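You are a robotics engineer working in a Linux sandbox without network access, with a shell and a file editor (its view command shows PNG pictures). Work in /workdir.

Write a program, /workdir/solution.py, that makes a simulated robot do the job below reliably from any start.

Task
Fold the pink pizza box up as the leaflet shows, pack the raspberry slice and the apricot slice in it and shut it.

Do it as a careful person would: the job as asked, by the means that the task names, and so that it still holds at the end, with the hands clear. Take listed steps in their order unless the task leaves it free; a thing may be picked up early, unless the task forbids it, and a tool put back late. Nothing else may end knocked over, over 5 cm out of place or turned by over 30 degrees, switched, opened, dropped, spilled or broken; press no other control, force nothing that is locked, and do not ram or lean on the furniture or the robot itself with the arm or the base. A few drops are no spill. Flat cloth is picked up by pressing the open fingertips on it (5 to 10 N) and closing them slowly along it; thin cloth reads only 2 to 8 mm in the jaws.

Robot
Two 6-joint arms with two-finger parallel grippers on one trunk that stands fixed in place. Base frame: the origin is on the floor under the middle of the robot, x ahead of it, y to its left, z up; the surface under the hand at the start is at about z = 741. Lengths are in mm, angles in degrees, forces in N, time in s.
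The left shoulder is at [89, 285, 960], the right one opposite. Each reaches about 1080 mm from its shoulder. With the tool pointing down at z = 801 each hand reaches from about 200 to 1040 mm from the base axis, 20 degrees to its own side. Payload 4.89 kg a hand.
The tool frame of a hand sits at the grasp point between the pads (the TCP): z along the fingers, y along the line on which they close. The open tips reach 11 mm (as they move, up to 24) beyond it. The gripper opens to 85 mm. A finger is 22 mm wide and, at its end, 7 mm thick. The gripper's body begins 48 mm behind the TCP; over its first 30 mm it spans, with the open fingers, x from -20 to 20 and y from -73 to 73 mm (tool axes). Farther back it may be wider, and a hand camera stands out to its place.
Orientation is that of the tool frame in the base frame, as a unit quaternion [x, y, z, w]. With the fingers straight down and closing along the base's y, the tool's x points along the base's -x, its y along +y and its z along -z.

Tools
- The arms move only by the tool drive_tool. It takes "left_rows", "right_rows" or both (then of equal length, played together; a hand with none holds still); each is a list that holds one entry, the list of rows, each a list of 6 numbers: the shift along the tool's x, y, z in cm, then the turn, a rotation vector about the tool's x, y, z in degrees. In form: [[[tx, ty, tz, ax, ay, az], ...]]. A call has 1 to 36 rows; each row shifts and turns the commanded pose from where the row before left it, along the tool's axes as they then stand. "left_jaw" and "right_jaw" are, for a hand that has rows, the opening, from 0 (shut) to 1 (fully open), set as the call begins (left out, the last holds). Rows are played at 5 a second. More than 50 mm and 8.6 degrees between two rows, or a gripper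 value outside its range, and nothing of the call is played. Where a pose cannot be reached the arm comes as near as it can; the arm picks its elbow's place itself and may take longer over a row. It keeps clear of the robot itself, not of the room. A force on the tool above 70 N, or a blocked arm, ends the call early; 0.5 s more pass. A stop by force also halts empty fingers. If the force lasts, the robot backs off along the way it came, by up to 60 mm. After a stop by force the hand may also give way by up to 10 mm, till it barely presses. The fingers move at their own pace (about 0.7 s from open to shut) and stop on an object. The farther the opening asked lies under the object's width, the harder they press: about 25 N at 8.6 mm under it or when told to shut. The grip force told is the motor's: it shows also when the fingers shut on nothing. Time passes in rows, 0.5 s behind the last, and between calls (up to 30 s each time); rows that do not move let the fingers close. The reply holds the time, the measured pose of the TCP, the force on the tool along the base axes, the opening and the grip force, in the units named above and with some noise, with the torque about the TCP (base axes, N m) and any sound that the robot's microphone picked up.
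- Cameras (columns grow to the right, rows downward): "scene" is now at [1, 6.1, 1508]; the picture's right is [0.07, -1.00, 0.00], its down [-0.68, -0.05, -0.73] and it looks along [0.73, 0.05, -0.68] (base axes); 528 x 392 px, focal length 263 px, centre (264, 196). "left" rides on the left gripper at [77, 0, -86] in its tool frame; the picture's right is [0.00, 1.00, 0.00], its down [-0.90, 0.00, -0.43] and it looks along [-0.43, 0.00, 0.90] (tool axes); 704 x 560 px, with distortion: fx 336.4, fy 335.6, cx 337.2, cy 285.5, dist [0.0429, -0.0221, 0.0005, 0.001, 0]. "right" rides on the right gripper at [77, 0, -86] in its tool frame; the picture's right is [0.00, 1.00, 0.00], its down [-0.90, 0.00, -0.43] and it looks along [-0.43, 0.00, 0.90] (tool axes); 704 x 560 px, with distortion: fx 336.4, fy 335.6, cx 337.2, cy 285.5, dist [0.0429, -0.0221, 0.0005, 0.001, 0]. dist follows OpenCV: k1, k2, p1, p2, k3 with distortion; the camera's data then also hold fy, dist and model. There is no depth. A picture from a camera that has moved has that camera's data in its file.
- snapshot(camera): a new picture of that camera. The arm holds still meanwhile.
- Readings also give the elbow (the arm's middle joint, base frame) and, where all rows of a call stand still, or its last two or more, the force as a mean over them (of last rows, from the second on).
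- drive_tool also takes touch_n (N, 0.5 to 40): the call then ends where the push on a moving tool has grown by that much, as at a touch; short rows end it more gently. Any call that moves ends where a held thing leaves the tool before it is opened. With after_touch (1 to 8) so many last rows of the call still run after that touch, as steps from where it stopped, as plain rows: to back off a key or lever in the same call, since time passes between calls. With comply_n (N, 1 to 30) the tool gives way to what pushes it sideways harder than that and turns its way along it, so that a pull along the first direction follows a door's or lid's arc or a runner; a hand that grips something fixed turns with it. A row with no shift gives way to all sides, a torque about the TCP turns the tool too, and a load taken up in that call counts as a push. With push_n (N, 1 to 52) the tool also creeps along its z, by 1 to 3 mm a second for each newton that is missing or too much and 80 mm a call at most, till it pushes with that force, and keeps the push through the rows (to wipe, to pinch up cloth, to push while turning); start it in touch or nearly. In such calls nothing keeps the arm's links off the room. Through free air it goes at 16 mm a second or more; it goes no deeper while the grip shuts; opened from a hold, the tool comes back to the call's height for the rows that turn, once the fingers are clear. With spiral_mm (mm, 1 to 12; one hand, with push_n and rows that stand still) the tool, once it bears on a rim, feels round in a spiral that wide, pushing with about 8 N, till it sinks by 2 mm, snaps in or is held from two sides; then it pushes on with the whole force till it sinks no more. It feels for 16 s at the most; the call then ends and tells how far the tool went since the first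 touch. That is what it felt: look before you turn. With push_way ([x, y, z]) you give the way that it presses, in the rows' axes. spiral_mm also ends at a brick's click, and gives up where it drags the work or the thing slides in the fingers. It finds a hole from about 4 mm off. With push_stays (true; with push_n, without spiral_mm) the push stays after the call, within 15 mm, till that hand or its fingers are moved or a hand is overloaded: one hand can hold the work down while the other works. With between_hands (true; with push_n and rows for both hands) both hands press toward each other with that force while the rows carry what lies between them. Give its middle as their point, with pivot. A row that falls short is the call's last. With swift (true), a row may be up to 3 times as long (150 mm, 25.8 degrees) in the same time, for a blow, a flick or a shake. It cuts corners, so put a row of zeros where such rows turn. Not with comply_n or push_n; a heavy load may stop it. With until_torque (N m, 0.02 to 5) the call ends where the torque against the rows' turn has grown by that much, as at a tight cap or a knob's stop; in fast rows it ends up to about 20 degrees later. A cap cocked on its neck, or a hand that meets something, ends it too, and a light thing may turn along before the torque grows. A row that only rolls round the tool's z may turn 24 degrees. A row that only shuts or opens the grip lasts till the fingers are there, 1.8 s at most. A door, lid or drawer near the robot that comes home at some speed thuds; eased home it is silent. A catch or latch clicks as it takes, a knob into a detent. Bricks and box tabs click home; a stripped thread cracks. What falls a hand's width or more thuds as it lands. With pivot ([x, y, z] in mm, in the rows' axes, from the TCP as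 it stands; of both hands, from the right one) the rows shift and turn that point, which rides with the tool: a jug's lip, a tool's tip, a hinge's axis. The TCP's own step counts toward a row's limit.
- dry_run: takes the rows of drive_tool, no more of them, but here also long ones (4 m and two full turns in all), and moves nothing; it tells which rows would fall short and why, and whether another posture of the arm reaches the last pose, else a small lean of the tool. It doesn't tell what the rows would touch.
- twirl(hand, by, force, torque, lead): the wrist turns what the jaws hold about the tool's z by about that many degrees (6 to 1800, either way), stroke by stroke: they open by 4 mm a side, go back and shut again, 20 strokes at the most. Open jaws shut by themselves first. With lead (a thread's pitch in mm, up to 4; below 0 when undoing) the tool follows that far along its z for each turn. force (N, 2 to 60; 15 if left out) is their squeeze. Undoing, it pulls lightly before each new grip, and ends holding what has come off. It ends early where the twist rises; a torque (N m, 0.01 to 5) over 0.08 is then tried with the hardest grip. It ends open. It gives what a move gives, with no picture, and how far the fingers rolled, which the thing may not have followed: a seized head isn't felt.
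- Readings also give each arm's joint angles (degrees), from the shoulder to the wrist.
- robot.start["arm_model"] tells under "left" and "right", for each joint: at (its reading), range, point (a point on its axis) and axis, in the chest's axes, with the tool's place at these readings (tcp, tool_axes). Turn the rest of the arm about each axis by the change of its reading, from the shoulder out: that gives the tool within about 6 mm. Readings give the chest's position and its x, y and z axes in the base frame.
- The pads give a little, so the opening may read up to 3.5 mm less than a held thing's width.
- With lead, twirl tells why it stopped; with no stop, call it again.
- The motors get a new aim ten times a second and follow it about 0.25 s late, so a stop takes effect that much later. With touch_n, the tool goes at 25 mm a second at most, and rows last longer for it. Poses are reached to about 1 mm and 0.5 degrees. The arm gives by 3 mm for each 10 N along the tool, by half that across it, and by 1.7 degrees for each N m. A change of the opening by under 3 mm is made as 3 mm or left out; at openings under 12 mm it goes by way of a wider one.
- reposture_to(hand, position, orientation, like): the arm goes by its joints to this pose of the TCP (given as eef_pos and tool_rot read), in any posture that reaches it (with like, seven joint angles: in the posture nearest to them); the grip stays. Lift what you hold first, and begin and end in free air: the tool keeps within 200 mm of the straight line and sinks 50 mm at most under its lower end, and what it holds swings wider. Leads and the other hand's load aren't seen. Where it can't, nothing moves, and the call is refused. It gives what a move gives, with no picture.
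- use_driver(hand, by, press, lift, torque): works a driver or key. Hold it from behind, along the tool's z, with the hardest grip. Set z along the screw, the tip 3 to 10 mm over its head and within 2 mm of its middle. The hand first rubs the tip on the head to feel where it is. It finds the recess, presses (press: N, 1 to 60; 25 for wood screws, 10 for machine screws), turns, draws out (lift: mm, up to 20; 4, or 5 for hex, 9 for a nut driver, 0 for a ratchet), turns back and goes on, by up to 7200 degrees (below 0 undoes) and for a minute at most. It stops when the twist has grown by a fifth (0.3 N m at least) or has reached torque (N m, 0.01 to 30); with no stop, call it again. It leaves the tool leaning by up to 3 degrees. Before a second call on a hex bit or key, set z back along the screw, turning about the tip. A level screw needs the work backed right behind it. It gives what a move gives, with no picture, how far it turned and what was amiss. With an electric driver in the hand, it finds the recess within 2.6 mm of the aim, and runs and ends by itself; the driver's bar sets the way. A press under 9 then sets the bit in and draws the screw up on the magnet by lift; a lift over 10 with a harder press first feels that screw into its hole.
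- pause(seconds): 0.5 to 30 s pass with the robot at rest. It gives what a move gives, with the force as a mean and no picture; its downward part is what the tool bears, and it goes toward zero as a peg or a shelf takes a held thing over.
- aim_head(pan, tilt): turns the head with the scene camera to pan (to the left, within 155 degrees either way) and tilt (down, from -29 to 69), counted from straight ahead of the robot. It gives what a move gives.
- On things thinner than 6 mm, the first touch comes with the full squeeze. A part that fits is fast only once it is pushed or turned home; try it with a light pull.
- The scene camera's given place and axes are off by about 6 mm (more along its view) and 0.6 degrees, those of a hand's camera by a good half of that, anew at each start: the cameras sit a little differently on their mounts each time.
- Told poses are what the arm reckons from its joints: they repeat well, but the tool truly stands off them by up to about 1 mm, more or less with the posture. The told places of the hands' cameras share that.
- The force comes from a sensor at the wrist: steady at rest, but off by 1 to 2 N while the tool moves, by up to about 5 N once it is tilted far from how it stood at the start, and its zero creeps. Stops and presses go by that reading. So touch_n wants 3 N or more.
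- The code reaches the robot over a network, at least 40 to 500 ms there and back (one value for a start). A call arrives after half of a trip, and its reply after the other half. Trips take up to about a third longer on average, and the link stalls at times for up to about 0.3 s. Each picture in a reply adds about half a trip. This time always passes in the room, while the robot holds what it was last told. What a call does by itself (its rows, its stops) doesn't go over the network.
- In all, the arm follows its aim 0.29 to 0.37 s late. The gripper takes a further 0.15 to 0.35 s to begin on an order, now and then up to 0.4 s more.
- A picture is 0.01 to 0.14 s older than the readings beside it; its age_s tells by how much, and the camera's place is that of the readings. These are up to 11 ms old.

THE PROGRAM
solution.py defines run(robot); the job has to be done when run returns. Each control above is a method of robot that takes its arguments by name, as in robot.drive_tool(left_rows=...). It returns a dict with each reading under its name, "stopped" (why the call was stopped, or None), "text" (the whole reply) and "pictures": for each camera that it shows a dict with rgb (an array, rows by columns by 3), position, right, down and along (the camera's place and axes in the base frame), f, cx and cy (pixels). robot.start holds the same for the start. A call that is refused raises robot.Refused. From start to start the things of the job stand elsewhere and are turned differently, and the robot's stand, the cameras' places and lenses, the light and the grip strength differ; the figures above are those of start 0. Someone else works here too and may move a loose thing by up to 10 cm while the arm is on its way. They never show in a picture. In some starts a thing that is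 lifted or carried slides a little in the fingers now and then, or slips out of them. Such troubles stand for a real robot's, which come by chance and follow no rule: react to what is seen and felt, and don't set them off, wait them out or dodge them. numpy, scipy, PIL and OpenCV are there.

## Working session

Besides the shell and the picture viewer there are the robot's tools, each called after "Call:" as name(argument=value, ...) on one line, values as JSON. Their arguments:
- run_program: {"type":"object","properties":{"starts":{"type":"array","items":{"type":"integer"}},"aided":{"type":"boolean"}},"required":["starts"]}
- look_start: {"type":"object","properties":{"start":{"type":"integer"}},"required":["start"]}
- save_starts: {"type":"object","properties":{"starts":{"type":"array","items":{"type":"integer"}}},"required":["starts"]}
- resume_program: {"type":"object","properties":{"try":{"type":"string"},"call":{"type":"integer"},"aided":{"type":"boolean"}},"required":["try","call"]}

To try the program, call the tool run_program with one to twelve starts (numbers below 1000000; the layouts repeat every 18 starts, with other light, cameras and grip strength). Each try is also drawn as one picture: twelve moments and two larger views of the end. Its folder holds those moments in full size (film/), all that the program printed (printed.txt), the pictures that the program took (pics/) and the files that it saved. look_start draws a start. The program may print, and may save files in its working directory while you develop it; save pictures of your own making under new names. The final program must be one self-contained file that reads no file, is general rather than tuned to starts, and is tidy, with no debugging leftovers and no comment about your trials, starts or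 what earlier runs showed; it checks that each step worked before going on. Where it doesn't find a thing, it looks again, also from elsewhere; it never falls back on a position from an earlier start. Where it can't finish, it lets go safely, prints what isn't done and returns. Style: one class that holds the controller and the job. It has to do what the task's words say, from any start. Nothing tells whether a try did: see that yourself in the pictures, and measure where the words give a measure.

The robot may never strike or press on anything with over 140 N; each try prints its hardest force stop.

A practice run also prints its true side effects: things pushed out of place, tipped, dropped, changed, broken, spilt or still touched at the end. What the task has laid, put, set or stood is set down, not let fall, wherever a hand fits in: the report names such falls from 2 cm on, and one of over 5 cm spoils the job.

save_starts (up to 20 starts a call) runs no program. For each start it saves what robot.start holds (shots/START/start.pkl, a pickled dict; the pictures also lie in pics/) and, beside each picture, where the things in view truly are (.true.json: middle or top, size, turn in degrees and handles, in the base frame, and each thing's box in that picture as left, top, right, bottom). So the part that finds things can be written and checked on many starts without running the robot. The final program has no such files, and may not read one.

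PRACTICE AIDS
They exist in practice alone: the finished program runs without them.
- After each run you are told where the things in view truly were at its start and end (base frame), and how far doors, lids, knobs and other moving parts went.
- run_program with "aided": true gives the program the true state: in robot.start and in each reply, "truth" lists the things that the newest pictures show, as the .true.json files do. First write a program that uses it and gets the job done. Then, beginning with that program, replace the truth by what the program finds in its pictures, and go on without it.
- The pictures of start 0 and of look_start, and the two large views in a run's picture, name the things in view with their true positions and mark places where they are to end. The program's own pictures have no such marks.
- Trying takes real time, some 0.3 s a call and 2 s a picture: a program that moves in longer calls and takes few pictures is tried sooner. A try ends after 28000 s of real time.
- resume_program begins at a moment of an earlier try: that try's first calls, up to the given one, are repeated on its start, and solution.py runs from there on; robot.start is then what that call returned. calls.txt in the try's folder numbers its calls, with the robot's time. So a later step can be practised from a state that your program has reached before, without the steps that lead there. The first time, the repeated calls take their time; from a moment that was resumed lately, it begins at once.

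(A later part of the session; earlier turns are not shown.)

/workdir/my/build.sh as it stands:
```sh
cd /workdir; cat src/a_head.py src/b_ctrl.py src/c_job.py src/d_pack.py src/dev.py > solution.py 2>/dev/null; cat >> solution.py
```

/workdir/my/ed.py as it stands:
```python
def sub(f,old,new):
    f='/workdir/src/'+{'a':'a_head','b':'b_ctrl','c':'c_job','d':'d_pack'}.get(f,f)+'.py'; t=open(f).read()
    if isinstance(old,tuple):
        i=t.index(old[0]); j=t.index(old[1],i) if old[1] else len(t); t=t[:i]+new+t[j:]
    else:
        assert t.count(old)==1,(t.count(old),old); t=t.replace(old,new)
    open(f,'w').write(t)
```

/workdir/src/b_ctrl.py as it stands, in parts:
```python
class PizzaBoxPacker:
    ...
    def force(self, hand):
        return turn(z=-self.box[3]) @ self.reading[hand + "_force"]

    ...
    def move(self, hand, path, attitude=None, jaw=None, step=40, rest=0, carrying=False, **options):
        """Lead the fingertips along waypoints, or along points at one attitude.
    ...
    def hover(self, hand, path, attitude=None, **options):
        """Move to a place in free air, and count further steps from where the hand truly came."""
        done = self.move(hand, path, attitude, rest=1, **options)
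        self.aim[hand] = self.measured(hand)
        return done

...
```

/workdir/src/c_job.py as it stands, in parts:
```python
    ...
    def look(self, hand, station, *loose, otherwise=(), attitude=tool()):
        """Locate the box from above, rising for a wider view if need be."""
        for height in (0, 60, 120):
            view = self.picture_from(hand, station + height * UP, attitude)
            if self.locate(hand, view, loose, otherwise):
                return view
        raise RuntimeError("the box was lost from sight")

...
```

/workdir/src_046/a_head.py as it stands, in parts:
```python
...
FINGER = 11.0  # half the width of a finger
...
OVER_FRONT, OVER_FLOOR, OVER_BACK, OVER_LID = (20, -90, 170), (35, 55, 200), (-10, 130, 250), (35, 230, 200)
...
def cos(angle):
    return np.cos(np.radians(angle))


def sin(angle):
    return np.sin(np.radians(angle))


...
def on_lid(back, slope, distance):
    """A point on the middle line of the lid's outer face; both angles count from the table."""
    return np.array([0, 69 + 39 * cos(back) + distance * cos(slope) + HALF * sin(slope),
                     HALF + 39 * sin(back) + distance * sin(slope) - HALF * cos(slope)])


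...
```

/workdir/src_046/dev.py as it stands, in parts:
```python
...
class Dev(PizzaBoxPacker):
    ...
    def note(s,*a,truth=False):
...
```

Call:
run_program(starts=[2016,2017,2018,2019,2020,2021,2022,2023,2024,2025,2026,2027], aided=true)

```text
start 2016: the program ran to its end; ended at 782 s after 373 calls; force stops 0; side effects: none; picture: runs/055_start2016/film.png
truly, at the start (base frame, mm): pink pizza box middle [827.0, 199.0, 747.0], turned 23.0 degrees; raspberry slice middle [767.0, -8.0, 766.0], turned -32.0 degrees; pink pizza box inside top [826.0, 200.0, 748.0], turned 23.0 degrees; apricot slice middle [845.0, -131.0, 766.0], turned 10.0 degrees; pink pizza box left lid wing middle [674.0, 324.0, 747.0], turned to 0.0 degrees (shut 90.0, open 0.0); pink pizza box lid flap middle [728.0, 430.0, 747.0], turned to 0.0 degrees (shut 90.0, open 0.0); pink pizza box lid middle [759.0, 357.0, 747.0], turned to 0.0 degrees (shut 90.0, open 0.0); pink pizza box left back ear middle [700.0, 240.0, 747.0], turned to 0.0 degrees (shut 90.0, open 0.0); pink pizza box back wall middle [792.0, 280.0, 747.0], turned to -0.0 degrees (shut 90.0, open 0.0); pink pizza box right lid wing middle [843.0, 395.0, 747.0], turned to 0.0 degrees (shut 90.0, open 0.0); pink pizza box left side middle [734.0, 159.0, 747.0], turned to 0.0 degrees (shut 90.0, open 0.0); pink pizza box right back ear middle [885.0, 319.0, 747.0], turned to 0.0 degrees (shut 90.0, open 0.0)
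truly, at the end (base frame, mm): pink pizza box middle [722.0, 226.0, 747.0], turned 5.0 degrees; pink pizza box left back ear middle [657.0, 286.0, 767.0], turned to 89.3 degrees (shut 90.0, open 0.0)
truly, parts that move: pink pizza box left lid wing turns from 90 (shut) to 0 (open) degrees: 0 at the start, 0 to 162.4 on the way, 89.3 at the end; pink pizza box lid flap turns from 90 (shut) to 0 (open) degrees: 0 at the start, 0 to 104.9 on the way, 86.2 at the end; pink pizza box lid turns from 90 (shut) to 0 (open) degrees: 0 at the start, -1.6 to 92.9 on the way, 92.9 at the end; pink pizza box left back ear turns from 90 (shut) to 0 (open) degrees: 0 at the start, -78.9 to 148.2 on the way, 89.3 at the end; pink pizza box back wall turns from 90 (shut) to 0 (open) degrees: -0 at the start, -0.3 to 90.7 on the way, 86.7 at the end; pink pizza box right lid wing turns from 90 (shut) to 0 (open) degrees: 0 at the start, 0 to 162.3 on the way, 89.6 at the end; pink pizza box left side turns from 90 (shut) to 0 (open) degrees: 0 at the start, 0 to 160.9 on the way, 88.9 at the end; pink pizza box right back ear turns from 90 (shut) to 0 (open) degrees: 0 at the start, -77.2 to 148.2 on the way, 89.3 at the end

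start 2017: the program ran to its end; ended at 795 s after 367 calls; force stops 0; side effects: none; picture: runs/055_start2017/film.png
truly, at the start (base frame, mm): pink pizza box middle [782.0, 185.0, 743.0], turned 5.0 degrees; raspberry slice middle [850.0, -71.0, 762.0], turned 172.0 degrees; pink pizza box inside top [782.0, 187.0, 744.0], turned 5.0 degrees; apricot slice middle [812.0, -152.0, 762.0], turned 9.0 degrees; pink pizza box left lid wing middle [676.0, 352.0, 743.0], turned to 0.0 degrees (shut 90.0, open 0.0); pink pizza box left back ear middle [674.0, 264.0, 743.0], turned to 0.0 degrees (shut 90.0, open 0.0); pink pizza box lid middle [767.0, 357.0, 743.0], turned to 0.0 degrees (shut 90.0, open 0.0); pink pizza box back wall middle [774.0, 274.0, 743.0], turned to -0.0 degrees (shut 90.0, open 0.0); pink pizza box lid flap middle [761.0, 436.0, 743.0], turned to 0.0 degrees (shut 90.0, open 0.0); pink pizza box left side middle [681.0, 177.0, 743.0], turned to 0.0 degrees (shut 90.0, open 0.0); pink pizza box right lid wing middle [858.0, 367.0, 743.0], turned to 0.0 degrees (shut 90.0, open 0.0); pastry board middle [807.0, -107.0, 747.0], turned -84.0 degrees; pink pizza box right back ear middle [875.0, 282.0, 743.0], turned to 0.0 degrees (shut 90.0, open 0.0); pink pizza box left front ear middle [689.0, 87.0, 743.0], turned to -0.0 degrees (shut 90.0, open 0.0); pink pizza box right side middle [883.0, 194.0, 743.0], turned to 0.0 degrees (shut 90.0, open 0.0); pink pizza box front wall middle [790.0, 97.0, 743.0], turned to -0.0 degrees (shut 90.0, open 0.0)
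truly, at the end (base frame, mm): pink pizza box middle [746.0, 193.0, 743.0], turned 3.0 degrees
truly, parts that move: pink pizza box left lid wing turns from 90 (shut) to 0 (open) degrees: 0 at the start, 0 to 162.8 on the way, 89.2 at the end; pink pizza box left back ear turns from 90 (shut) to 0 (open) degrees: 0 at the start, -78.9 to 149.7 on the way, 89.3 at the end; pink pizza box lid turns from 90 (shut) to 0 (open) degrees: 0 at the start, -1.5 to 93 on the way, 93 at the end; pink pizza box back wall turns from 90 (shut) to 0 (open) degrees: -0 at the start, -0.3 to 90.7 on the way, 86.7 at the end; pink pizza box lid flap turns from 90 (shut) to 0 (open) degrees: 0 at the start, 0 to 102.5 on the way, 86 at the end; pink pizza box left side turns from 90 (shut) to 0 (open) degrees: 0 at the start, 0 to 160.8 on the way, 88.9 at the end; pink pizza box right lid wing turns from 90 (shut) to 0 (open) degrees: 0 at the start, 0 to 163.5 on the way, 86.9 at the end; pink pizza box right back ear turns from 90 (shut) to 0 (open) degrees: 0 at the start, -78.4 to 150 on the way, 89.2 at the end

start 2018: the program ran to its end; ended at 790 s after 357 calls; force stops 0; side effects: none; picture: runs/055_start2018/film.png
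truly, at the start (base frame, mm): pink pizza box middle [826.0, 133.0, 744.0], turned -17.0 degrees; raspberry slice middle [915.0, -62.0, 763.0], turned 135.0 degrees; pink pizza box inside top [826.0, 135.0, 745.0], turned -17.0 degrees; apricot slice middle [859.0, -180.0, 763.0], turned 12.0 degrees; pink pizza box left lid wing middle [788.0, 327.0, 744.0], turned to 0.0 degrees (shut 90.0, open 0.0); pink pizza box left back ear middle [754.0, 246.0, 744.0], turned to 0.0 degrees (shut 90.0, open 0.0); pink pizza box lid middle [875.0, 298.0, 744.0], turned to 0.0 degrees (shut 90.0, open 0.0); pink pizza box lid flap middle [897.0, 374.0, 744.0], turned to 0.0 degrees (shut 90.0, open 0.0); pink pizza box left side middle [729.0, 162.0, 744.0], turned to 0.0 degrees (shut 90.0, open 0.0); pink pizza box back wall middle [851.0, 218.0, 744.0], turned to -0.0 degrees (shut 90.0, open 0.0); pink pizza box right lid wing middle [963.0, 274.0, 744.0], turned to 0.0 degrees (shut 90.0, open 0.0); pink pizza box left front ear middle [703.0, 76.0, 744.0], turned to -0.0 degrees (shut 90.0, open 0.0); pink pizza box right back ear middle [947.0, 189.0, 744.0], turned to 0.0 degrees (shut 90.0, open 0.0); pastry board middle [852.0, -136.0, 748.0], turned -81.0 degrees; pink pizza box inner wall middle [787.0, 4.0, 744.0], turned to 0.0 degrees (shut 90.0, open 0.0); pink pizza box front wall middle [800.0, 48.0, 744.0], turned to -0.0 degrees (shut 90.0, open 0.0)
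truly, at the end (base frame, mm): pink pizza box middle [774.0, 174.0, 744.0], turned -12.0 degrees
truly, parts that move: pink pizza box left lid wing turns from 90 (shut) to 0 (open) degrees: 0 at the start, 0 to 160.5 on the way, 88.8 at the end; pink pizza box left back ear turns from 90 (shut) to 0 (open) degrees: 0 at the start, -78.8 to 150.4 on the way, 89.2 at the end; pink pizza box lid turns from 90 (shut) to 0 (open) degrees: 0 at the start, -1.6 to 92.9 on the way, 92.9 at the end; pink pizza box lid flap turns from 90 (shut) to 0 (open) degrees: 0 at the start, 0 to 105.2 on the way, 86.2 at the end; pink pizza box left side turns from 90 (shut) to 0 (open) degrees: 0 at the start, 0 to 160.7 on the way, 88.9 at the end; pink pizza box back wall turns from 90 (shut) to 0 (open) degrees: -0 at the start, -0.3 to 90.7 on the way, 86.7 at the end; pink pizza box right lid wing turns from 90 (shut) to 0 (open) degrees: 0 at the start, 0 to 162.6 on the way, 89.9 at the end; pink pizza box left front ear turns from 90 (shut) to 0 (open) degrees: -0 at the start, -78.9 to 169.1 on the way, 89.5 at the end

start 2019: the program ran to its end; ended at 822 s after 367 calls; force stops 0; side effects: none; picture: runs/055_start2019/film.png
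truly, at the start (base frame, mm): pink pizza box middle [831.0, 308.0, 744.0], turned 37.0 degrees; raspberry slice middle [839.0, 23.0, 763.0], turned 34.0 degrees; pink pizza box inside top [830.0, 310.0, 745.0], turned 37.0 degrees; apricot slice middle [978.0, -3.0, 763.0], turned 48.0 degrees; pink pizza box left lid wing middle [652.0, 392.0, 744.0], turned to 0.0 degrees (shut 90.0, open 0.0); pink pizza box lid flap middle [678.0, 508.0, 744.0], turned to 0.0 degrees (shut 90.0, open 0.0); pink pizza box left back ear middle [698.0, 317.0, 744.0], turned to 0.0 degrees (shut 90.0, open 0.0); pink pizza box lid middle [726.0, 445.0, 744.0], turned to 0.0 degrees (shut 90.0, open 0.0); pink pizza box back wall middle [777.0, 379.0, 744.0], turned to -0.0 degrees (shut 90.0, open 0.0); pink pizza box left side middle [751.0, 247.0, 744.0], turned to 0.0 degrees (shut 90.0, open 0.0); pink pizza box right lid wing middle [798.0, 503.0, 744.0], turned to 0.0 degrees (shut 90.0, open 0.0); pink pizza box right back ear middle [858.0, 439.0, 744.0], turned to 0.0 degrees (shut 90.0, open 0.0); pink pizza box left front ear middle [806.0, 176.0, 744.0], turned to -0.0 degrees (shut 90.0, open 0.0)
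truly, at the end (base frame, mm): pink pizza box middle [727.0, 259.0, 744.0], turned 30.0 degrees; pink pizza box left back ear middle [642.0, 287.0, 763.0], turned to 89.3 degrees (shut 90.0, open 0.0); pink pizza box back wall middle [692.0, 320.0, 763.0], turned to 86.7 degrees (shut 90.0, open 0.0)
truly, parts that move: pink pizza box left lid wing turns from 90 (shut) to 0 (open) degrees: 0 at the start, 0 to 161.2 on the way, 89.5 at the end; pink pizza box lid flap turns from 90 (shut) to 0 (open) degrees: 0 at the start, 0 to 101.7 on the way, 86.1 at the end; pink pizza box left back ear turns from 90 (shut) to 0 (open) degrees: 0 at the start, -78.6 to 148.7 on the way, 89.3 at the end; pink pizza box lid turns from 90 (shut) to 0 (open) degrees: 0 at the start, -1.5 to 93 on the way, 93 at the end; pink pizza box back wall turns from 90 (shut) to 0 (open) degrees: -0 at the start, -0.3 to 90.7 on the way, 86.7 at the end; pink pizza box left side turns from 90 (shut) to 0 (open) degrees: 0 at the start, 0 to 160.6 on the way, 88.9 at the end; pink pizza box right lid wing turns from 90 (shut) to 0 (open) degrees: 0 at the start, 0 to 162.5 on the way, 90.2 at the end; pink pizza box right back ear turns from 90 (shut) to 0 (open) degrees: 0 at the start, -78.1 to 150.9 on the way, 89.3 at the end

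start 2020: the program ran to its end; ended at 768 s after 358 calls; force stops 0; side effects: none; picture: runs/055_start2020/film.png
truly, at the start (base frame, mm): pink pizza box middle [806.0, 16.0, 733.0], turned -1.0 degrees; raspberry slice middle [703.0, -180.0, 751.0], turned -18.0 degrees; pink pizza box inside top [806.0, 17.0, 735.0], turned -1.0 degrees; apricot slice middle [757.0, -311.0, 752.0], turned -17.0 degrees; pink pizza box left back ear middle [708.0, 106.0, 733.0], turned to 0.0 degrees (shut 90.0, open 0.0); pink pizza box left lid wing middle [719.0, 193.0, 733.0], turned to 0.0 degrees (shut 90.0, open 0.0); pink pizza box left side middle [705.0, 18.0, 733.0], turned to 0.0 degrees (shut 90.0, open 0.0); pink pizza box back wall middle [809.0, 104.0, 733.0], turned to -0.0 degrees (shut 90.0, open 0.0); pink pizza box lid middle [811.0, 188.0, 733.0], turned to 0.0 degrees (shut 90.0, open 0.0); pink pizza box lid flap middle [813.0, 267.0, 733.0], turned to 0.0 degrees (shut 90.0, open 0.0); pink pizza box left front ear middle [703.0, -72.0, 733.0], turned to -0.0 degrees (shut 90.0, open 0.0); pink pizza box right lid wing middle [902.0, 188.0, 733.0], turned to 0.0 degrees (shut 90.0, open 0.0); pink pizza box right back ear middle [909.0, 101.0, 733.0], turned to 0.0 degrees (shut 90.0, open 0.0); pink pizza box front wall middle [804.0, -73.0, 733.0], turned to -0.0 degrees (shut 90.0, open 0.0); pink pizza box right side middle [907.0, 13.0, 733.0], turned to 0.0 degrees (shut 90.0, open 0.0); pink pizza box wall top middle [804.0, -96.0, 733.0], turned to 0.0 degrees (shut 90.0, open 0.0)
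truly, at the end (base frame, mm): pink pizza box middle [768.0, 125.0, 733.0], turned -7.0 degrees
truly, parts that move: pink pizza box left back ear turns from 90 (shut) to 0 (open) degrees: 0 at the start, -78.9 to 149.6 on the way, 89.2 at the end; pink pizza box left lid wing turns from 90 (shut) to 0 (open) degrees: 0 at the start, 0 to 163.5 on the way, 90.1 at the end; pink pizza box left side turns from 90 (shut) to 0 (open) degrees: 0 at the start, 0 to 161 on the way, 88.9 at the end; pink pizza box back wall turns from 90 (shut) to 0 (open) degrees: -0 at the start, -0.3 to 90.7 on the way, 86.7 at the end; pink pizza box lid turns from 90 (shut) to 0 (open) degrees: 0 at the start, -1.4 to 93 on the way, 93 at the end; pink pizza box lid flap turns from 90 (shut) to 0 (open) degrees: 0 at the start, 0 to 104.1 on the way, 86 at the end; pink pizza box left front ear turns from 90 (shut) to 0 (open) degrees: -0 at the start, -78.9 to 170.4 on the way, 89.5 at the end; pink pizza box right lid wing turns from 90 (shut) to 0 (open) degrees: 0 at the start, 0 to 163.7 on the way, 89.9 at the end

start 2021: the program ran to its end; ended at 824 s after 348 calls; force stops 0; side effects: none; picture: runs/055_start2021/film.png
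truly, at the start (base frame, mm): pink pizza box middle [801.0, 145.0, 743.0], turned 7.0 degrees; raspberry slice middle [844.0, -41.0, 762.0], turned -77.0 degrees; pink pizza box inside top [801.0, 147.0, 744.0], turned 7.0 degrees; apricot slice middle [843.0, -182.0, 762.0], turned 10.0 degrees; pink pizza box left lid wing middle [688.0, 307.0, 743.0], turned to 0.0 degrees (shut 90.0, open 0.0); pink pizza box left back ear middle [690.0, 220.0, 743.0], turned to 0.0 degrees (shut 90.0, open 0.0); pink pizza box lid middle [779.0, 316.0, 743.0], turned to 0.0 degrees (shut 90.0, open 0.0); pink pizza box left side middle [701.0, 133.0, 743.0], turned to 0.0 degrees (shut 90.0, open 0.0); pink pizza box lid flap middle [769.0, 395.0, 743.0], turned to 0.0 degrees (shut 90.0, open 0.0); pink pizza box back wall middle [790.0, 233.0, 743.0], turned to -0.0 degrees (shut 90.0, open 0.0); pink pizza box left front ear middle [712.0, 43.0, 743.0], turned to -0.0 degrees (shut 90.0, open 0.0); pink pizza box right lid wing middle [870.0, 330.0, 743.0], turned to 0.0 degrees (shut 90.0, open 0.0); pastry board middle [837.0, -138.0, 747.0], turned -83.0 degrees; pink pizza box right back ear middle [890.0, 245.0, 743.0], turned to 0.0 degrees (shut 90.0, open 0.0); pink pizza box front wall middle [812.0, 57.0, 743.0], turned to -0.0 degrees (shut 90.0, open 0.0); pink pizza box right side middle [901.0, 158.0, 743.0], turned to 0.0 degrees (shut 90.0, open 0.0)
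truly, at the end (base frame, mm): pink pizza box middle [739.0, 196.0, 743.0], turned 5.0 degrees; pink pizza box inside top [739.0, 198.0, 744.0], turned 5.0 degrees
truly, parts that move: pink pizza box left lid wing turns from 90 (shut) to 0 (open) degrees: 0 at the start, 0 to 161.2 on the way, 88.9 at the end; pink pizza box left back ear turns from 90 (shut) to 0 (open) degrees: 0 at the start, -78.3 to 149.7 on the way, 89.3 at the end; pink pizza box lid turns from 90 (shut) to 0 (open) degrees: 0 at the start, -1.5 to 93 on the way, 93 at the end; pink pizza box left side turns from 90 (shut) to 0 (open) degrees: 0 at the start, 0 to 160.6 on the way, 88.9 at the end; pink pizza box lid flap turns from 90 (shut) to 0 (open) degrees: 0 at the start, 0 to 102.5 on the way, 86 at the end; pink pizza box back wall turns from 90 (shut) to 0 (open) degrees: -0 at the start, -0.3 to 90.7 on the way, 86.7 at the end; pink pizza box left front ear turns from 90 (shut) to 0 (open) degrees: -0 at the start, -78.3 to 167.5 on the way, 89.5 at the end; pink pizza box right lid wing turns from 90 (shut) to 0 (open) degrees: 0 at the start, 0 to 160.9 on the way, 89.1 at the end

start 2022: the program ran to its end; ended at 833 s after 355 calls; force stops 0; side effects: none; picture: runs/055_start2022/film.png
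truly, at the start (base frame, mm): pink pizza box middle [821.0, 61.0, 741.0], turned -3.0 degrees; raspberry slice middle [778.0, -123.0, 760.0], turned -47.0 degrees; pink pizza box inside top [821.0, 63.0, 743.0], turned -3.0 degrees; apricot slice middle [804.0, -269.0, 760.0], turned 0.0 degrees; pink pizza box left back ear middle [725.0, 154.0, 741.0], turned to 0.0 degrees (shut 90.0, open 0.0); pink pizza box left lid wing middle [738.0, 240.0, 741.0], turned to 0.0 degrees (shut 90.0, open 0.0); pastry board middle [806.0, -224.0, 746.0], turned -93.0 degrees; pink pizza box left side middle [720.0, 66.0, 741.0], turned to 0.0 degrees (shut 90.0, open 0.0); pink pizza box left front ear middle [715.0, -24.0, 741.0], turned to -0.0 degrees (shut 90.0, open 0.0); pink pizza box back wall middle [825.0, 150.0, 741.0], turned to -0.0 degrees (shut 90.0, open 0.0); pink pizza box lid middle [830.0, 233.0, 741.0], turned to 0.0 degrees (shut 90.0, open 0.0); pink pizza box lid flap middle [834.0, 312.0, 741.0], turned to 0.0 degrees (shut 90.0, open 0.0); pink pizza box inner wall middle [814.0, -73.0, 741.0], turned to 0.0 degrees (shut 90.0, open 0.0); pink pizza box wall top middle [815.0, -50.0, 741.0], turned to 0.0 degrees (shut 90.0, open 0.0)
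truly, at the end (base frame, mm): pink pizza box middle [774.0, 148.0, 741.0], turned -5.0 degrees
truly, parts that move: pink pizza box left back ear turns from 90 (shut) to 0 (open) degrees: 0 at the start, -78.1 to 149 on the way, 89.2 at the end; pink pizza box left lid wing turns from 90 (shut) to 0 (open) degrees: 0 at the start, 0 to 160.6 on the way, 89.2 at the end; pink pizza box left side turns from 90 (shut) to 0 (open) degrees: 0 at the start, 0 to 160.5 on the way, 88.9 at the end; pink pizza box left front ear turns from 90 (shut) to 0 (open) degrees: -0 at the start, -78.2 to 169.1 on the way, 89.5 at the end; pink pizza box back wall turns from 90 (shut) to 0 (open) degrees: -0 at the start, -0.4 to 90.7 on the way, 86.7 at the end; pink pizza box lid turns from 90 (shut) to 0 (open) degrees: 0 at the start, -1.4 to 93 on the way, 93 at the end; pink pizza box lid flap turns from 90 (shut) to 0 (open) degrees: 0 at the start, 0 to 99.8 on the way, 86 at the end; pink pizza box inner wall turns from 90 (shut) to 0 (open) degrees: 0 at the start, 0 to 108.8 on the way, 91.5 at the end

start 2023: the program ran to its end; ended at 778 s after 347 calls; force stops 0; side effects: none; picture: runs/055_start2023/film.png
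truly, at the start (base frame, mm): pink pizza box middle [823.0, 117.0, 736.0], turned -6.0 degrees; raspberry slice middle [828.0, -67.0, 755.0], turned 61.0 degrees; pink pizza box inside top [823.0, 119.0, 738.0], turned -6.0 degrees; apricot slice middle [786.0, -211.0, 755.0], turned -3.0 degrees; pink pizza box left back ear middle [732.0, 216.0, 736.0], turned to 0.0 degrees (shut 90.0, open 0.0); pink pizza box left side middle [722.0, 129.0, 736.0], turned to 0.0 degrees (shut 90.0, open 0.0); pink pizza box left lid wing middle [751.0, 301.0, 736.0], turned to 0.0 degrees (shut 90.0, open 0.0); pink pizza box left front ear middle [713.0, 39.0, 736.0], turned to 0.0 degrees (shut 90.0, open 0.0); pastry board middle [791.0, -166.0, 741.0], turned -96.0 degrees; pink pizza box back wall middle [833.0, 206.0, 736.0], turned to -0.0 degrees (shut 90.0, open 0.0); pink pizza box lid middle [842.0, 289.0, 736.0], turned to -0.0 degrees (shut 90.0, open 0.0); pink pizza box lid flap middle [851.0, 367.0, 736.0], turned to 0.0 degrees (shut 90.0, open 0.0); pink pizza box front wall middle [813.0, 29.0, 736.0], turned to -0.0 degrees (shut 90.0, open 0.0); pink pizza box wall top middle [810.0, 6.0, 736.0], turned to 0.0 degrees (shut 90.0, open 0.0); pink pizza box inner wall middle [808.0, -16.0, 736.0], turned to 0.0 degrees (shut 90.0, open 0.0)
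truly, at the end (base frame, mm): pink pizza box middle [773.0, 174.0, 736.0], turned -13.0 degrees
truly, parts that move: pink pizza box left back ear turns from 90 (shut) to 0 (open) degrees: 0 at the start, -78.6 to 148.3 on the way, 89.3 at the end; pink pizza box left side turns from 90 (shut) to 0 (open) degrees: 0 at the start, 0 to 160.7 on the way, 88.9 at the end; pink pizza box left lid wing turns from 90 (shut) to 0 (open) degrees: 0 at the start, 0 to 164.6 on the way, 89.8 at the end; pink pizza box left front ear turns from 90 (shut) to 0 (open) degrees: 0 at the start, -78.7 to 166.7 on the way, 89.5 at the end; pink pizza box back wall turns from 90 (shut) to 0 (open) degrees: -0 at the start, -0.3 to 90.7 on the way, 86.7 at the end; pink pizza box lid turns from 90 (shut) to 0 (open) degrees: -0 at the start, -1.3 to 92.9 on the way, 92.9 at the end; pink pizza box lid flap turns from 90 (shut) to 0 (open) degrees: 0 at the start, 0 to 104.5 on the way, 86.3 at the end; pink pizza box front wall turns from 90 (shut) to 0 (open) degrees: -0 at the start, -0.1 to 90.7 on the way, 89.2 at the end

start 2024: the program ran to its end; ended at 761 s after 347 calls; force stops 0; side effects: none; picture: runs/055_start2024/film.png
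truly, at the start (base frame, mm): pink pizza box middle [793.0, 204.0, 750.0], turned 16.0 degrees; raspberry slice middle [714.0, -50.0, 769.0], turned -134.0 degrees; pink pizza box inside top [792.0, 206.0, 752.0], turned 16.0 degrees; apricot slice middle [801.0, -128.0, 769.0], turned 6.0 degrees; pink pizza box left back ear middle [672.0, 262.0, 750.0], turned to 0.0 degrees (shut 90.0, open 0.0); pink pizza box left lid wing middle [658.0, 348.0, 750.0], turned to 0.0 degrees (shut 90.0, open 0.0); pink pizza box left side middle [695.0, 177.0, 750.0], turned to 0.0 degrees (shut 90.0, open 0.0); pink pizza box lid middle [747.0, 370.0, 750.0], turned to 0.0 degrees (shut 90.0, open 0.0); pink pizza box back wall middle [769.0, 290.0, 750.0], turned to -0.0 degrees (shut 90.0, open 0.0); pink pizza box lid flap middle [726.0, 446.0, 750.0], turned to 0.0 degrees (shut 90.0, open 0.0); pink pizza box left front ear middle [720.0, 90.0, 750.0], turned to -0.0 degrees (shut 90.0, open 0.0); pink pizza box right lid wing middle [834.0, 397.0, 750.0], turned to 0.0 degrees (shut 90.0, open 0.0); pink pizza box right back ear middle [866.0, 316.0, 750.0], turned to 0.0 degrees (shut 90.0, open 0.0); pink pizza box front wall middle [817.0, 119.0, 750.0], turned to -0.0 degrees (shut 90.0, open 0.0); pink pizza box right side middle [890.0, 231.0, 750.0], turned to 0.0 degrees (shut 90.0, open 0.0); pink pizza box wall top middle [823.0, 97.0, 750.0], turned to 0.0 degrees (shut 90.0, open 0.0)
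truly, at the end (base frame, mm): pink pizza box middle [723.0, 221.0, 750.0], turned 3.0 degrees; pink pizza box left back ear middle [659.0, 284.0, 770.0], turned to 89.3 degrees (shut 90.0, open 0.0)
truly, parts that move: pink pizza box left back ear turns from 90 (shut) to 0 (open) degrees: 0 at the start, -78.9 to 149.6 on the way, 89.3 at the end; pink pizza box left lid wing turns from 90 (shut) to 0 (open) degrees: 0 at the start, 0 to 163.6 on the way, 89.6 at the end; pink pizza box left side turns from 90 (shut) to 0 (open) degrees: 0 at the start, 0 to 160.8 on the way, 88.9 at the end; pink pizza box lid turns from 90 (shut) to 0 (open) degrees: 0 at the start, -1.4 to 93 on the way, 93 at the end; pink pizza box back wall turns from 90 (shut) to 0 (open) degrees: -0 at the start, -0.4 to 90.7 on the way, 86.7 at the end; pink pizza box lid flap turns from 90 (shut) to 0 (open) degrees: 0 at the start, 0 to 103 on the way, 86.1 at the end; pink pizza box left front ear turns from 90 (shut) to 0 (open) degrees: -0 at the start, -78.9 to 168.5 on the way, 89.5 at the end; pink pizza box right lid wing turns from 90 (shut) to 0 (open) degrees: 0 at the start, 0 to 163.2 on the way, 90.2 at the end

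start 2025: the program ran to its end; ended at 666 s after 285 calls; force stops 0; side effects: none; picture: runs/055_start2025/film.png
truly, at the start (base frame, mm): pink pizza box middle [898.0, 26.0, 742.0], turned 22.0 degrees; raspberry slice middle [897.0, -191.0, 761.0], turned 75.0 degrees; pink pizza box inside top [898.0, 28.0, 744.0], turned 22.0 degrees; apricot slice middle [932.0, -313.0, 761.0], turned -5.0 degrees; pink pizza box left lid wing middle [748.0, 154.0, 742.0], turned to 0.0 degrees (shut 90.0, open 0.0); pink pizza box lid flap middle [804.0, 259.0, 742.0], turned to 0.0 degrees (shut 90.0, open 0.0); pink pizza box left back ear middle [772.0, 70.0, 742.0], turned to 0.0 degrees (shut 90.0, open 0.0); pink pizza box lid middle [834.0, 186.0, 742.0], turned to 0.0 degrees (shut 90.0, open 0.0); pink pizza box back wall middle [865.0, 108.0, 742.0], turned to -0.0 degrees (shut 90.0, open 0.0); pink pizza box left side middle [805.0, -12.0, 742.0], turned to 0.0 degrees (shut 90.0, open 0.0); pink pizza box right lid wing middle [918.0, 222.0, 742.0], turned to 0.0 degrees (shut 90.0, open 0.0)
truly, at the end (base frame, mm): pink pizza box middle [833.0, 128.0, 742.0], turned 2.0 degrees; raspberry slice middle [897.0, -191.0, 761.0], turned 75.0 degrees; pink pizza box inside top [833.0, 129.0, 744.0], turned 2.0 degrees; apricot slice middle [932.0, -313.0, 761.0], turned -5.0 degrees
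truly, parts that move: pink pizza box left lid wing turns from 90 (shut) to 0 (open) degrees: 0 at the start, 0 to 160.7 on the way, 89.1 at the end; pink pizza box lid flap turns from 90 (shut) to 0 (open) degrees: 0 at the start, 0 to 86.4 on the way, 43.6 at the end; pink pizza box left back ear turns from 90 (shut) to 0 (open) degrees: 0 at the start, -78.2 to 149.8 on the way, 81.5 at the end; pink pizza box lid turns from 90 (shut) to 0 (open) degrees: 0 at the start, -1.7 to 53.9 on the way, 24.7 at the end; pink pizza box back wall turns from 90 (shut) to 0 (open) degrees: -0 at the start, -0.4 to 71.4 on the way, 30.8 at the end; pink pizza box left side turns from 90 (shut) to 0 (open) degrees: 0 at the start, 0 to 160.5 on the way, 88.6 at the end; pink pizza box right lid wing turns from 90 (shut) to 0 (open) degrees: 0 at the start, 0 to 160.6 on the way, 90.1 at the end; pink pizza box right back ear turns from 90 (shut) to 0 (open) degrees: 0 at the start, -75.5 to 144.6 on the way, 81.5 at the end

start 2026: the program ran to its end; ended at 749 s after 350 calls; force stops 0; side effects: none; picture: runs/055_start2026/film.png
truly, at the start (base frame, mm): pink pizza box middle [793.0, 178.0, 739.0], turned -5.0 degrees; raspberry slice middle [731.0, -42.0, 755.0], turned -64.0 degrees; pink pizza box inside top [793.0, 180.0, 740.0], turned -5.0 degrees; apricot slice middle [824.0, -151.0, 758.0], turned -1.0 degrees; pastry board middle [827.0, -106.0, 743.0], turned -94.0 degrees; pink pizza box left back ear middle [700.0, 274.0, 739.0], turned to 0.0 degrees (shut 90.0, open 0.0); pink pizza box left lid wing middle [717.0, 360.0, 739.0], turned to 0.0 degrees (shut 90.0, open 0.0); pink pizza box inner wall middle [782.0, 44.0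, 739.0], turned to 0.0 degrees (shut 90.0, open 0.0); pink pizza box left side middle [692.0, 186.0, 739.0], turned to 0.0 degrees (shut 90.0, open 0.0); pink pizza box back wall middle [801.0, 266.0, 739.0], turned to -0.0 degrees (shut 90.0, open 0.0); pink pizza box wall top middle [784.0, 67.0, 739.0], turned to 0.0 degrees (shut 90.0, open 0.0); pink pizza box lid middle [808.0, 349.0, 739.0], turned to 0.0 degrees (shut 90.0, open 0.0); pink pizza box left front ear middle [685.0, 97.0, 739.0], turned to -0.0 degrees (shut 90.0, open 0.0); pink pizza box front wall middle [786.0, 89.0, 739.0], turned to -0.0 degrees (shut 90.0, open 0.0); pink pizza box lid flap middle [814.0, 428.0, 739.0], turned to 0.0 degrees (shut 90.0, open 0.0); pink pizza box right lid wing middle [899.0, 344.0, 739.0], turned to 0.0 degrees (shut 90.0, open 0.0)
truly, at the end (base frame, mm): pink pizza box middle [731.0, 219.0, 739.0], turned -6.0 degrees; pink pizza box left back ear middle [678.0, 290.0, 759.0], turned to 89.2 degrees (shut 90.0, open 0.0)
truly, parts that move: pink pizza box left back ear turns from 90 (shut) to 0 (open) degrees: 0 at the start, -78.9 to 148.7 on the way, 89.2 at the end; pink pizza box left lid wing turns from 90 (shut) to 0 (open) degrees: 0 at the start, 0 to 161.4 on the way, 88.9 at the end; pink pizza box inner wall turns from 90 (shut) to 0 (open) degrees: 0 at the start, 0 to 109.2 on the way, 92.2 at the end; pink pizza box left side turns from 90 (shut) to 0 (open) degrees: 0 at the start, 0 to 160.8 on the way, 88.9 at the end; pink pizza box back wall turns from 90 (shut) to 0 (open) degrees: -0 at the start, -0.3 to 90.7 on the way, 86.7 at the end; pink pizza box wall top turns from 90 (shut) to 0 (open) degrees: 0 at the start, 0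 to 98.7 on the way, 86.8 at the end; pink pizza box lid turns from 90 (shut) to 0 (open) degrees: 0 at the start, -1.5 to 93 on the way, 93 at the end; pink pizza box left front ear turns from 90 (shut) to 0 (open) degrees: -0 at the start, -78.9 to 169.2 on the way, 89.5 at the end

start 2027: the program ran to its end; ended at 831 s after 354 calls; force stops 0; side effects: none; picture: runs/055_start2027/film.png
truly, at the start (base frame, mm): pink pizza box middle [849.0, 92.0, 734.0], turned 21.0 degrees; raspberry slice middle [778.0, -136.0, 753.0], turned -155.0 degrees; pink pizza box inside top [848.0, 93.0, 736.0], turned 21.0 degrees; apricot slice middle [866.0, -227.0, 753.0], turned 9.0 degrees; pink pizza box left lid wing middle [701.0, 223.0, 734.0], turned to 0.0 degrees (shut 90.0, open 0.0); pink pizza box left back ear middle [723.0, 139.0, 734.0], turned to 0.0 degrees (shut 90.0, open 0.0); pink pizza box left side middle [754.0, 56.0, 734.0], turned to 0.0 degrees (shut 90.0, open 0.0); pink pizza box lid middle [788.0, 253.0, 734.0], turned to 0.0 degrees (shut 90.0, open 0.0); pink pizza box lid flap middle [760.0, 327.0, 734.0], turned to 0.0 degrees (shut 90.0, open 0.0); pink pizza box back wall middle [817.0, 175.0, 734.0], turned to -0.0 degrees (shut 90.0, open 0.0); pink pizza box left front ear middle [786.0, -28.0, 734.0], turned to -0.0 degrees (shut 90.0, open 0.0); pastry board middle [861.0, -182.0, 739.0], turned -84.0 degrees; pink pizza box right lid wing middle [873.0, 288.0, 734.0], turned to 0.0 degrees (shut 90.0, open 0.0); pink pizza box right back ear middle [912.0, 210.0, 734.0], turned to 0.0 degrees (shut 90.0, open 0.0); pink pizza box front wall middle [880.0, 9.0, 734.0], turned to -0.0 degrees (shut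 90.0, open 0.0)
truly, at the end (base frame, mm): pink pizza box middle [782.0, 135.0, 734.0], turned 5.0 degrees
truly, parts that move: pink pizza box left lid wing turns from 90 (shut) to 0 (open) degrees: 0 at the start, 0 to 164.3 on the way, 89.5 at the end; pink pizza box left back ear turns from 90 (shut) to 0 (open) degrees: 0 at the start, -78.9 to 150.4 on the way, 89.3 at the end; pink pizza box left side turns from 90 (shut) to 0 (open) degrees: 0 at the start, 0 to 160.9 on the way, 88.9 at the end; pink pizza box lid turns from 90 (shut) to 0 (open) degrees: 0 at the start, -1.4 to 93 on the way, 93 at the end; pink pizza box lid flap turns from 90 (shut) to 0 (open) degrees: 0 at the start, 0 to 103.9 on the way, 86.1 at the end; pink pizza box back wall turns from 90 (shut) to 0 (open) degrees: -0 at the start, -0.4 to 90.7 on the way, 86.7 at the end; pink pizza box left front ear turns from 90 (shut) to 0 (open) degrees: -0 at the start, -78.9 to 167.9 on the way, 89.5 at the end; pink pizza box right lid wing turns from 90 (shut) to 0 (open) degrees: 0 at the start, 0 to 163.2 on the way, 91 at the end
```

```bash
cd /workdir && python3 my/sm.py 055; grep -E "TIGHT|HARD|LOST|FAILED" runs/055_start*/log.txt | sed 's/runs.055_start//; s/.log.txt//' | cut -c1-130; grep -hE " put " runs/055_start*/log.txt | awk '{printf "%s ",$NF}'; echo; sed -n '/== raise_lid/,$p' runs/055_start2025/log.txt | cut -c1-170 | head -24
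```

```text
2016:   |pr2 ov6 93/92 |ea4 87/86/78/78/90/88 |sw1 90/92/22 |pi4 se1 90/92/84 |pr3 ov4 91/90/43 |sw1 41/11/89 |ch3 pu2  |ro1 87/93/86/89/90 | share 0.94  OK 770.1
2017:   |pr2 ov5 91/93 |ea4 86/86/79/80/91/88 |sw1 90/92/23 |pi5 se1 91/92/87 |pr3 ov3 91/87/44 |sw1 42/11/89 |ch4 pu2  |ro1 87/93/86/89/87 | share 0.9  OK 781.0
2018:   |pr2 ov6 93/92 |ea4 87/86/80/78/90/89 |sw1 90/92/23 |pi5 se1 90/92/86 |pr3 ov4 90/91/45 |sw1 42/11/90 |ch2 pu2  |ro1 87/93/86/89/91 | share 0.89  OK 776.7
2019:   |pr2 ov5 90/93 |ea4 84/88/79/80/89/91 |sw1 90/92/23 |pi6 se1 90/92/86 |pr3 ov4 90/91/44 |sw1 42/11/90 |ch2 pu2  |ro1 87/93/86/90/91 | share 0.85  OK 808.2
2020:   |pr2 ov6 93/92 |ea4 88/86/79/79/90/89 |sw1 90/92/23 |pi3 se1 92/92/88 |pr3 ov4 91/91/44 |sw1 42/11/91 |ch2 pu2  |ro1 87/93/86/90/91 | share 0.84  OK 755.2
2021:   |pr2 ov5 91/92 |ea4 86/85/80/81/89/89 |sw1 90/92/23 |pi4 se1 90/92/88 |pr3 ov4 91/90/46 |sw1 42/11/89 |ch2 pu2  |ro1 87/93/86/89/90 | share 0.87  OK 809.9
2022:   |pr2 ov6 93/92 |ea4 88/86/80/80/91/89 |sw1 90/92/23 |pi3 se1 92/92/87 |pr3 ov4 90/91/44 |sw1 42/11/90 |ch2 pu2  |ro1 87/93/86/89/91 | share 0.87  OK 818.8
2023:   |pr2 ov5 90/93 |ea4 85/87/78/80/89/90 |sw1 90/92/23 |pi3 se1 90/92/85 |pr3 ov4 92/91/44 |sw1 42/11/90 |ch2 pu2  |ro1 87/93/86/90/91 | share 0.89  OK 764.0
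2024:   |pr2 ov5 90/92 |ea4 86/85/79/79/89/89 |sw1 90/92/23 |pi3 se1 90/92/87 |pr3 ov4 91/91/43 |sw1 42/11/90 |ch2 pu2  |ro1 87/93/86/90/91 | share 0.91  OK 746.8
2025:   |pr2 ov6 93/92 |ea4 87/84/79/77/90/86 |sw1 90/91/22 |pi7 se1 90/91/87 |pr3 ov4 90/90/44 |sw1 31/25/90 | share 0.87  FAILED the back wall does not stay raised ['raise_lid:1008']
2026:   |pr2 ov5 90/92 |ea4 86/86/78/78/90/88 |sw1 90/92/23 |pi4 se1 91/92/87 |pr3 ov4 90/90/43 |sw1 40/11/90 |ch2 pu2  |ro1 87/93/86/90/90 | share 0.86  OK 736.0
2027:   |pr2 ov5 91/93 |ea4 87/87/79/79/90/87 |sw1 90/92/22 |pi3 se1 90/92/88 |pr3 ov4 92/92/44 |sw1 42/11/90 |ch2 pu2  |ro1 87/93/86/90/92 | share 0.89  OK 816.5
2016:636.4  LOST right stopped in row 4 (right hand): the held thing left the tool; the commanded pose is now the measured one Fal
2017:661.9  LOST right stopped in row 13 (right hand): the held thing left the tool; the commanded pose is now the measured one Fa
2020:388.5  HARD right [-9.9 -5.3 34.6] ['fold_front:945', 'pinch_front:930']
2021:417.7  HARD right [-10.4 -2.7 32] ['fold_front:945', 'pinch_front:930']
2022:428.9  HARD right [-9.8 -4.8 32.4] ['fold_front:945', 'pinch_front:930']
2023:396.9  HARD right [-4.8 -2.9 31.6] ['fold_front:945', 'pinch_front:930']
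2024:388.1  HARD right [-9 -5.9 30.8] ['fold_front:945', 'pinch_front:930']
2025:FAILED the back wall does not stay raised ['raise_lid:1008']
2027:420.6  HARD right [-10.7 -6 29.4] ['fold_front:945', 'pinch_front:930']
1.9 1.6 2.1 1.5 1.6 1.7 1.5 1.3 1.1 2.1 1.5 1.5 2.7 2.7 1.5 4.5 2.3 2.4 1.6 1.8 1.2 0.6 
== raise_lid 598.8
603.5 v41 look left 0.99 [-1.3 -0.6 0.33] []  
609.7 v42 look left 1 [-0 -0.1 -0] []  
609.7  hold right [-0.4 0.13 -1.6] [0.14 -1.7 28.7]  
617.6  grip 2.7 [0.4 -0.1 3.2] 24.3  
624  swung True [2.4 -3.3 -9.4] 2.7 None  
632.2 v43 look left 0.98 [0.63 0.91 0.13] [13.7] | OFF=[0.78 -1.1 -0.2] nS=88.6 fS=88.5 back=15.2 lid=-1.6
643.6  ramp [-2.2 0.58 1.6]  
651.2 v44 look left 0.99 [0.07 -1.1 -0.1] [28.5 26.8] | nB=81.5 fB=81.5 back=30.9 lid=24.8
FAILED the back wall does not stay raised ['raise_lid:1008']
clock: 651.2
left_eef_pos: [818.0, 258.3, 1015.5]
left_tool_rot: [-0.018, 1.0, 0.003, 0.0]
left_force: [0.2, -0.9, 0.5]
left_torque: [0.14, 0.04, -0.03]
left_grip_width: 0.0
left_gripper_force: 24.3
left_joint angles: [2.2, 40.1, 0.0, 54.0, 94.0, 90.3, 4.3]
left_elbow: [333.1, 403.1, 1285.0]
right_eef_pos: [831.8, 101.8, 769.0]
right_tool_rot: [0.696, -0.667, -0.186, -0.188]
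right_force: [1.4, -1.
651.2  last  
665.8  END | nS=88.5 fS=88.5 nB=81.5 fB=81.5 nF=89.5 fF=89.5 front=89.2 top=86.7 inner=92.2 back=30.9 lid=24.8 flap=43.6 nW=89.1 fW=90.2
```

```bash
cd /workdir/my && python3 - <<'E'
from ed import sub
sub('c',('''        # The slanting fingers wedge''','''        self.look("left", OVER_BACK, "back", "lid"'''),'''        # The slanting fingers wedge in under the lid, stand the back wall up and push the lid past upright.
        ramp = [(0, 78.5 + 169 * cos(a) - (28 + a / 5) * sin(30),
                 max(9, 169 * sin(a) - (28 + a / 5) * cos(30) - 5.5)) for a in range(15, 46, 5)]
        up, wall, over = ([on_lid(*place) + FINGER * np.array([0, cos(30), -sin(30)]) for place in places]
                          for places in (((60, 60, 100), (75, 75, 95)), ((84, 84, 40), (88, 88, -5)),
                                         ((90, 92, 92), (90, 105, 92), (90, 120, 92))))
        self.hover("left", [(0, 290, 150), (0, 280, 60)], attitude, jaw=0)
        self.move("left", [(0, 255, 9)] + ramp + up + wall, attitude, step=15, rest=1)
        self.note("wall", self.force("left"), truth=True)
        self.move("left", over, attitude, step=15, rest=2)
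        self.note("ramp", self.force("left"), truth=True)
        self.move("left", (ramp[-3:] + up + over)[::-1] + [(0, 275, 100), (0, 290, 220)], attitude)
''')
E
cd ..; cat my/resume.py; python3 my/resume.py 055_start2025 raise_lid pack shut; for s in 2016 2017; do sed -n '/== pack/,/== shut/p' runs/055_start$s/log.txt | grep -vE "unmoved|look|down" | cut -c1-120 | head -17; echo; done; grep -E " grip | put | held " runs/055_start202[37]/log.txt | tail -n+3 | cut -c28-130; grep -h -A1 swung runs/05[15]*/log.txt | grep -B1 "back=" | grep -oE "True \[[^]]*\]|back=[0-9.]*" | tr '\n' ' '
```

```text
import os,sys,pickle,subprocess,re
V=os.environ.get("V",True)
run,stages=sys.argv[1],sys.argv[2:]
f=f'/workdir/runs/{run}/state_{stages[0]}.pkl'; b=open(f,'rb').read(); c=pickle.loads(b)['clock']
if stages[0]=='end': stages=stages[1:]
n=[l.split()[0] for l in open(f'/workdir/runs/{run}/calls.txt') if re.match(r'\d+ [\d.]+ s',l) and abs(float(l.split()[1])-c)<.06]
print('call',n)
subprocess.run(['sh','/workdir/my/build.sh'],input=f"def run(robot):\n    s=Dev(robot); s.verbose={V!r}; s.restore({b!r})\n    s.stages(*{stages!r})\n",text=True)
call ['257']
== pack 605.6
614.1  slices  
617  slices [25.8 -238.2 18.5 143.3 -0.9 -5.2] [93.4 -369.5 18.8 4.1 1 -0]  
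617  choice right 15  
624.2  close 0.93 [-0.5 -1.2 2.1] [25.3 -239.4 20.6] [-36.9 1.2 0.24]  
634.6  grip 32 32.4 1.4 [-0.9 -0.5 0.1]  
636.4  EVENT right stopped in row 4 (right hand): the held thing left the tool; True False  
636.4  LOST right stopped in row 4 (right hand): the held thing left the tool; the commanded pose is now the measured on
642.6  slices  
645.5  slices [27 -237.3 18.5 143.9 -0.8 -5.3] [94.1 -370 18.3 4.3 0.85 -0]  
645.5  choice right 15  
652.7  close 0.93 [-0.8 -1 2.3] [26.1 -238.2 20.8] [-36.4 1.2 0.17]  
663.2  grip 32 31.6 1.1 [0.08 -0.2 -0.7]  
667  held 0.88 [-1.3 -119.8 60.1] [0.05 -0.1 -0.2] 1.5  
671.4  EVENT right stopped in row 9 (right hand): the held thing left the tool; True True  
675.6  put [-0.7 -0.6 2.3] 1.9  
681.4  slices [-0 27.5 10.5 0.48 1.8 -0.6]  

== pack 584.6
593.4  slices  
596.5  slices [85.3 -273.2 24.5 168.8 -3.2 -0.7] [44.6 -352.4 18.3 5.5 0.9 -0.6]  
596.5  choice right 10  
603.7  close 0.94 [1.8 -0.1 -2.8] [87.1 -273.3 21.7] [-11.6 1.8 0.19]  
615.9  grip 32 31.2 2.1 [-0.1 -0.4 1.3]  
620.4  held 0.92 [0.65 -119.8 61] [0.16 -0.4 -0] 2.3  
628.6  put [-0.6 -0.7 2.8] 2.1  
634.8  slices [-0 27.6 11.1 0.73 2.2 -1.1]  
637.9  slices [45.1 -352.6 18.2 5.6 0.9 -0.6]  
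637.9  choice right 0  
645.3  close 0.9 [-0.6 1.2 3.1] [44.5 -351.3 21.3] [5.8 1.9 0.33]  
656.8  grip 32 31.2 1.3 [-0.4 -0.5 0.8]  
661.9  EVENT right stopped in row 13 (right hand): the held thing left the tool True False  
661.9  LOST right stopped in row 13 (right hand): the held thing left the tool; the commanded pose is now the measured o
667.6  slices [0.01 27.8 11 0.73 2 -1]  
670.7  slices [1.1 -121.8 6.5 1.1 0.9 0.56]  

381  EVENT right stopped in row 5 (right hand): the held thing left the tool; False True  
579.1  grip 3.3 [-2.7 1.6 0.2] 38.8  
648.3  grip 32 32.3 1.3 [0.93 0.42 0.2]  
653.1  held 0.86 [-1.4 -119.2 59.5] [0.24 -0.8 0.44] 0.6  
661.7  put [-0.6 0.28 1] 1.5  
690  grip 32 29.9 4.4 [0.46 0.21 0.7]  
695.7  held 0.94 [0.45 -119.1 61.2] [0.03 -0.3 0.44] 4.4  
703.5  put [1.1 0.15 0.9] 4.5  
62  EVENT left stopped in row 3 (left hand): the held thing left the tool;  False False  
77.2  EVENT left stopped in row 3 (left hand): the held thing left the tool;  False False  
333  grip 2.8 [2.4 -0.6 1.9] 30.8  
405.2  EVENT right stopped in row 5 (right hand): the held thing left the tool; False True  
610  grip 2.8 [1.1 -0.4 1.1] 31  
681.8  grip 32 32.4 1.2 [0.31 1.2 0.1]  
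687.4  held 0.92 [-0.6 -119.7 61.5] [0.4 -0.9 0.34] 1.3  
696.5  put [0.25 0.48 1] 1.2  
733.4  EVENT right stopped in row 6 (right hand): the held thing left the tool; False False  
734.6  grip 32 32.4 0.7 [0.72 0.23 -0.7]  
739  grip 31.5 31.6 0.9 [0.14 0.39 -0.2]  
743.7  held 0.94 [-0.1 -119.4 61.8] [0.22 0.17 1] 0.8  
752.1  put [0.17 0.79 -0.5] 0.6  
798.6  EVENT left stopped in row 3 (left hand): the held thing left the tool;  False True  
True [0.5 0.7 -7] back=17.8 True [-1.6 2.3 -3] back=17.6 True [2.7 2 -6.3] back=18.2 True [2.2 -0.3 -6.6] back=15.4 True [0.91 -1.8 -9.6] back=16.7 True [-1 5 0.3] back=15.9 True [1.9 1.8 -4.1] back=17.1 True [-3.3 4.5 -1.9] back=17.7 True [2.6 -0 -7.9] back=17.1 True [0.84 -0.4 -10.3] back=17.7 True [0.7 3.1 -3] back=18.4 True [0.02 2.5 -6.4] back=17.3 True [2.4 -3.3 -9.4] back=15.2 True [3.1 -2.7 -8.6] back=16.4 True [0.23 3.6 -1.8] back=17.1 
```

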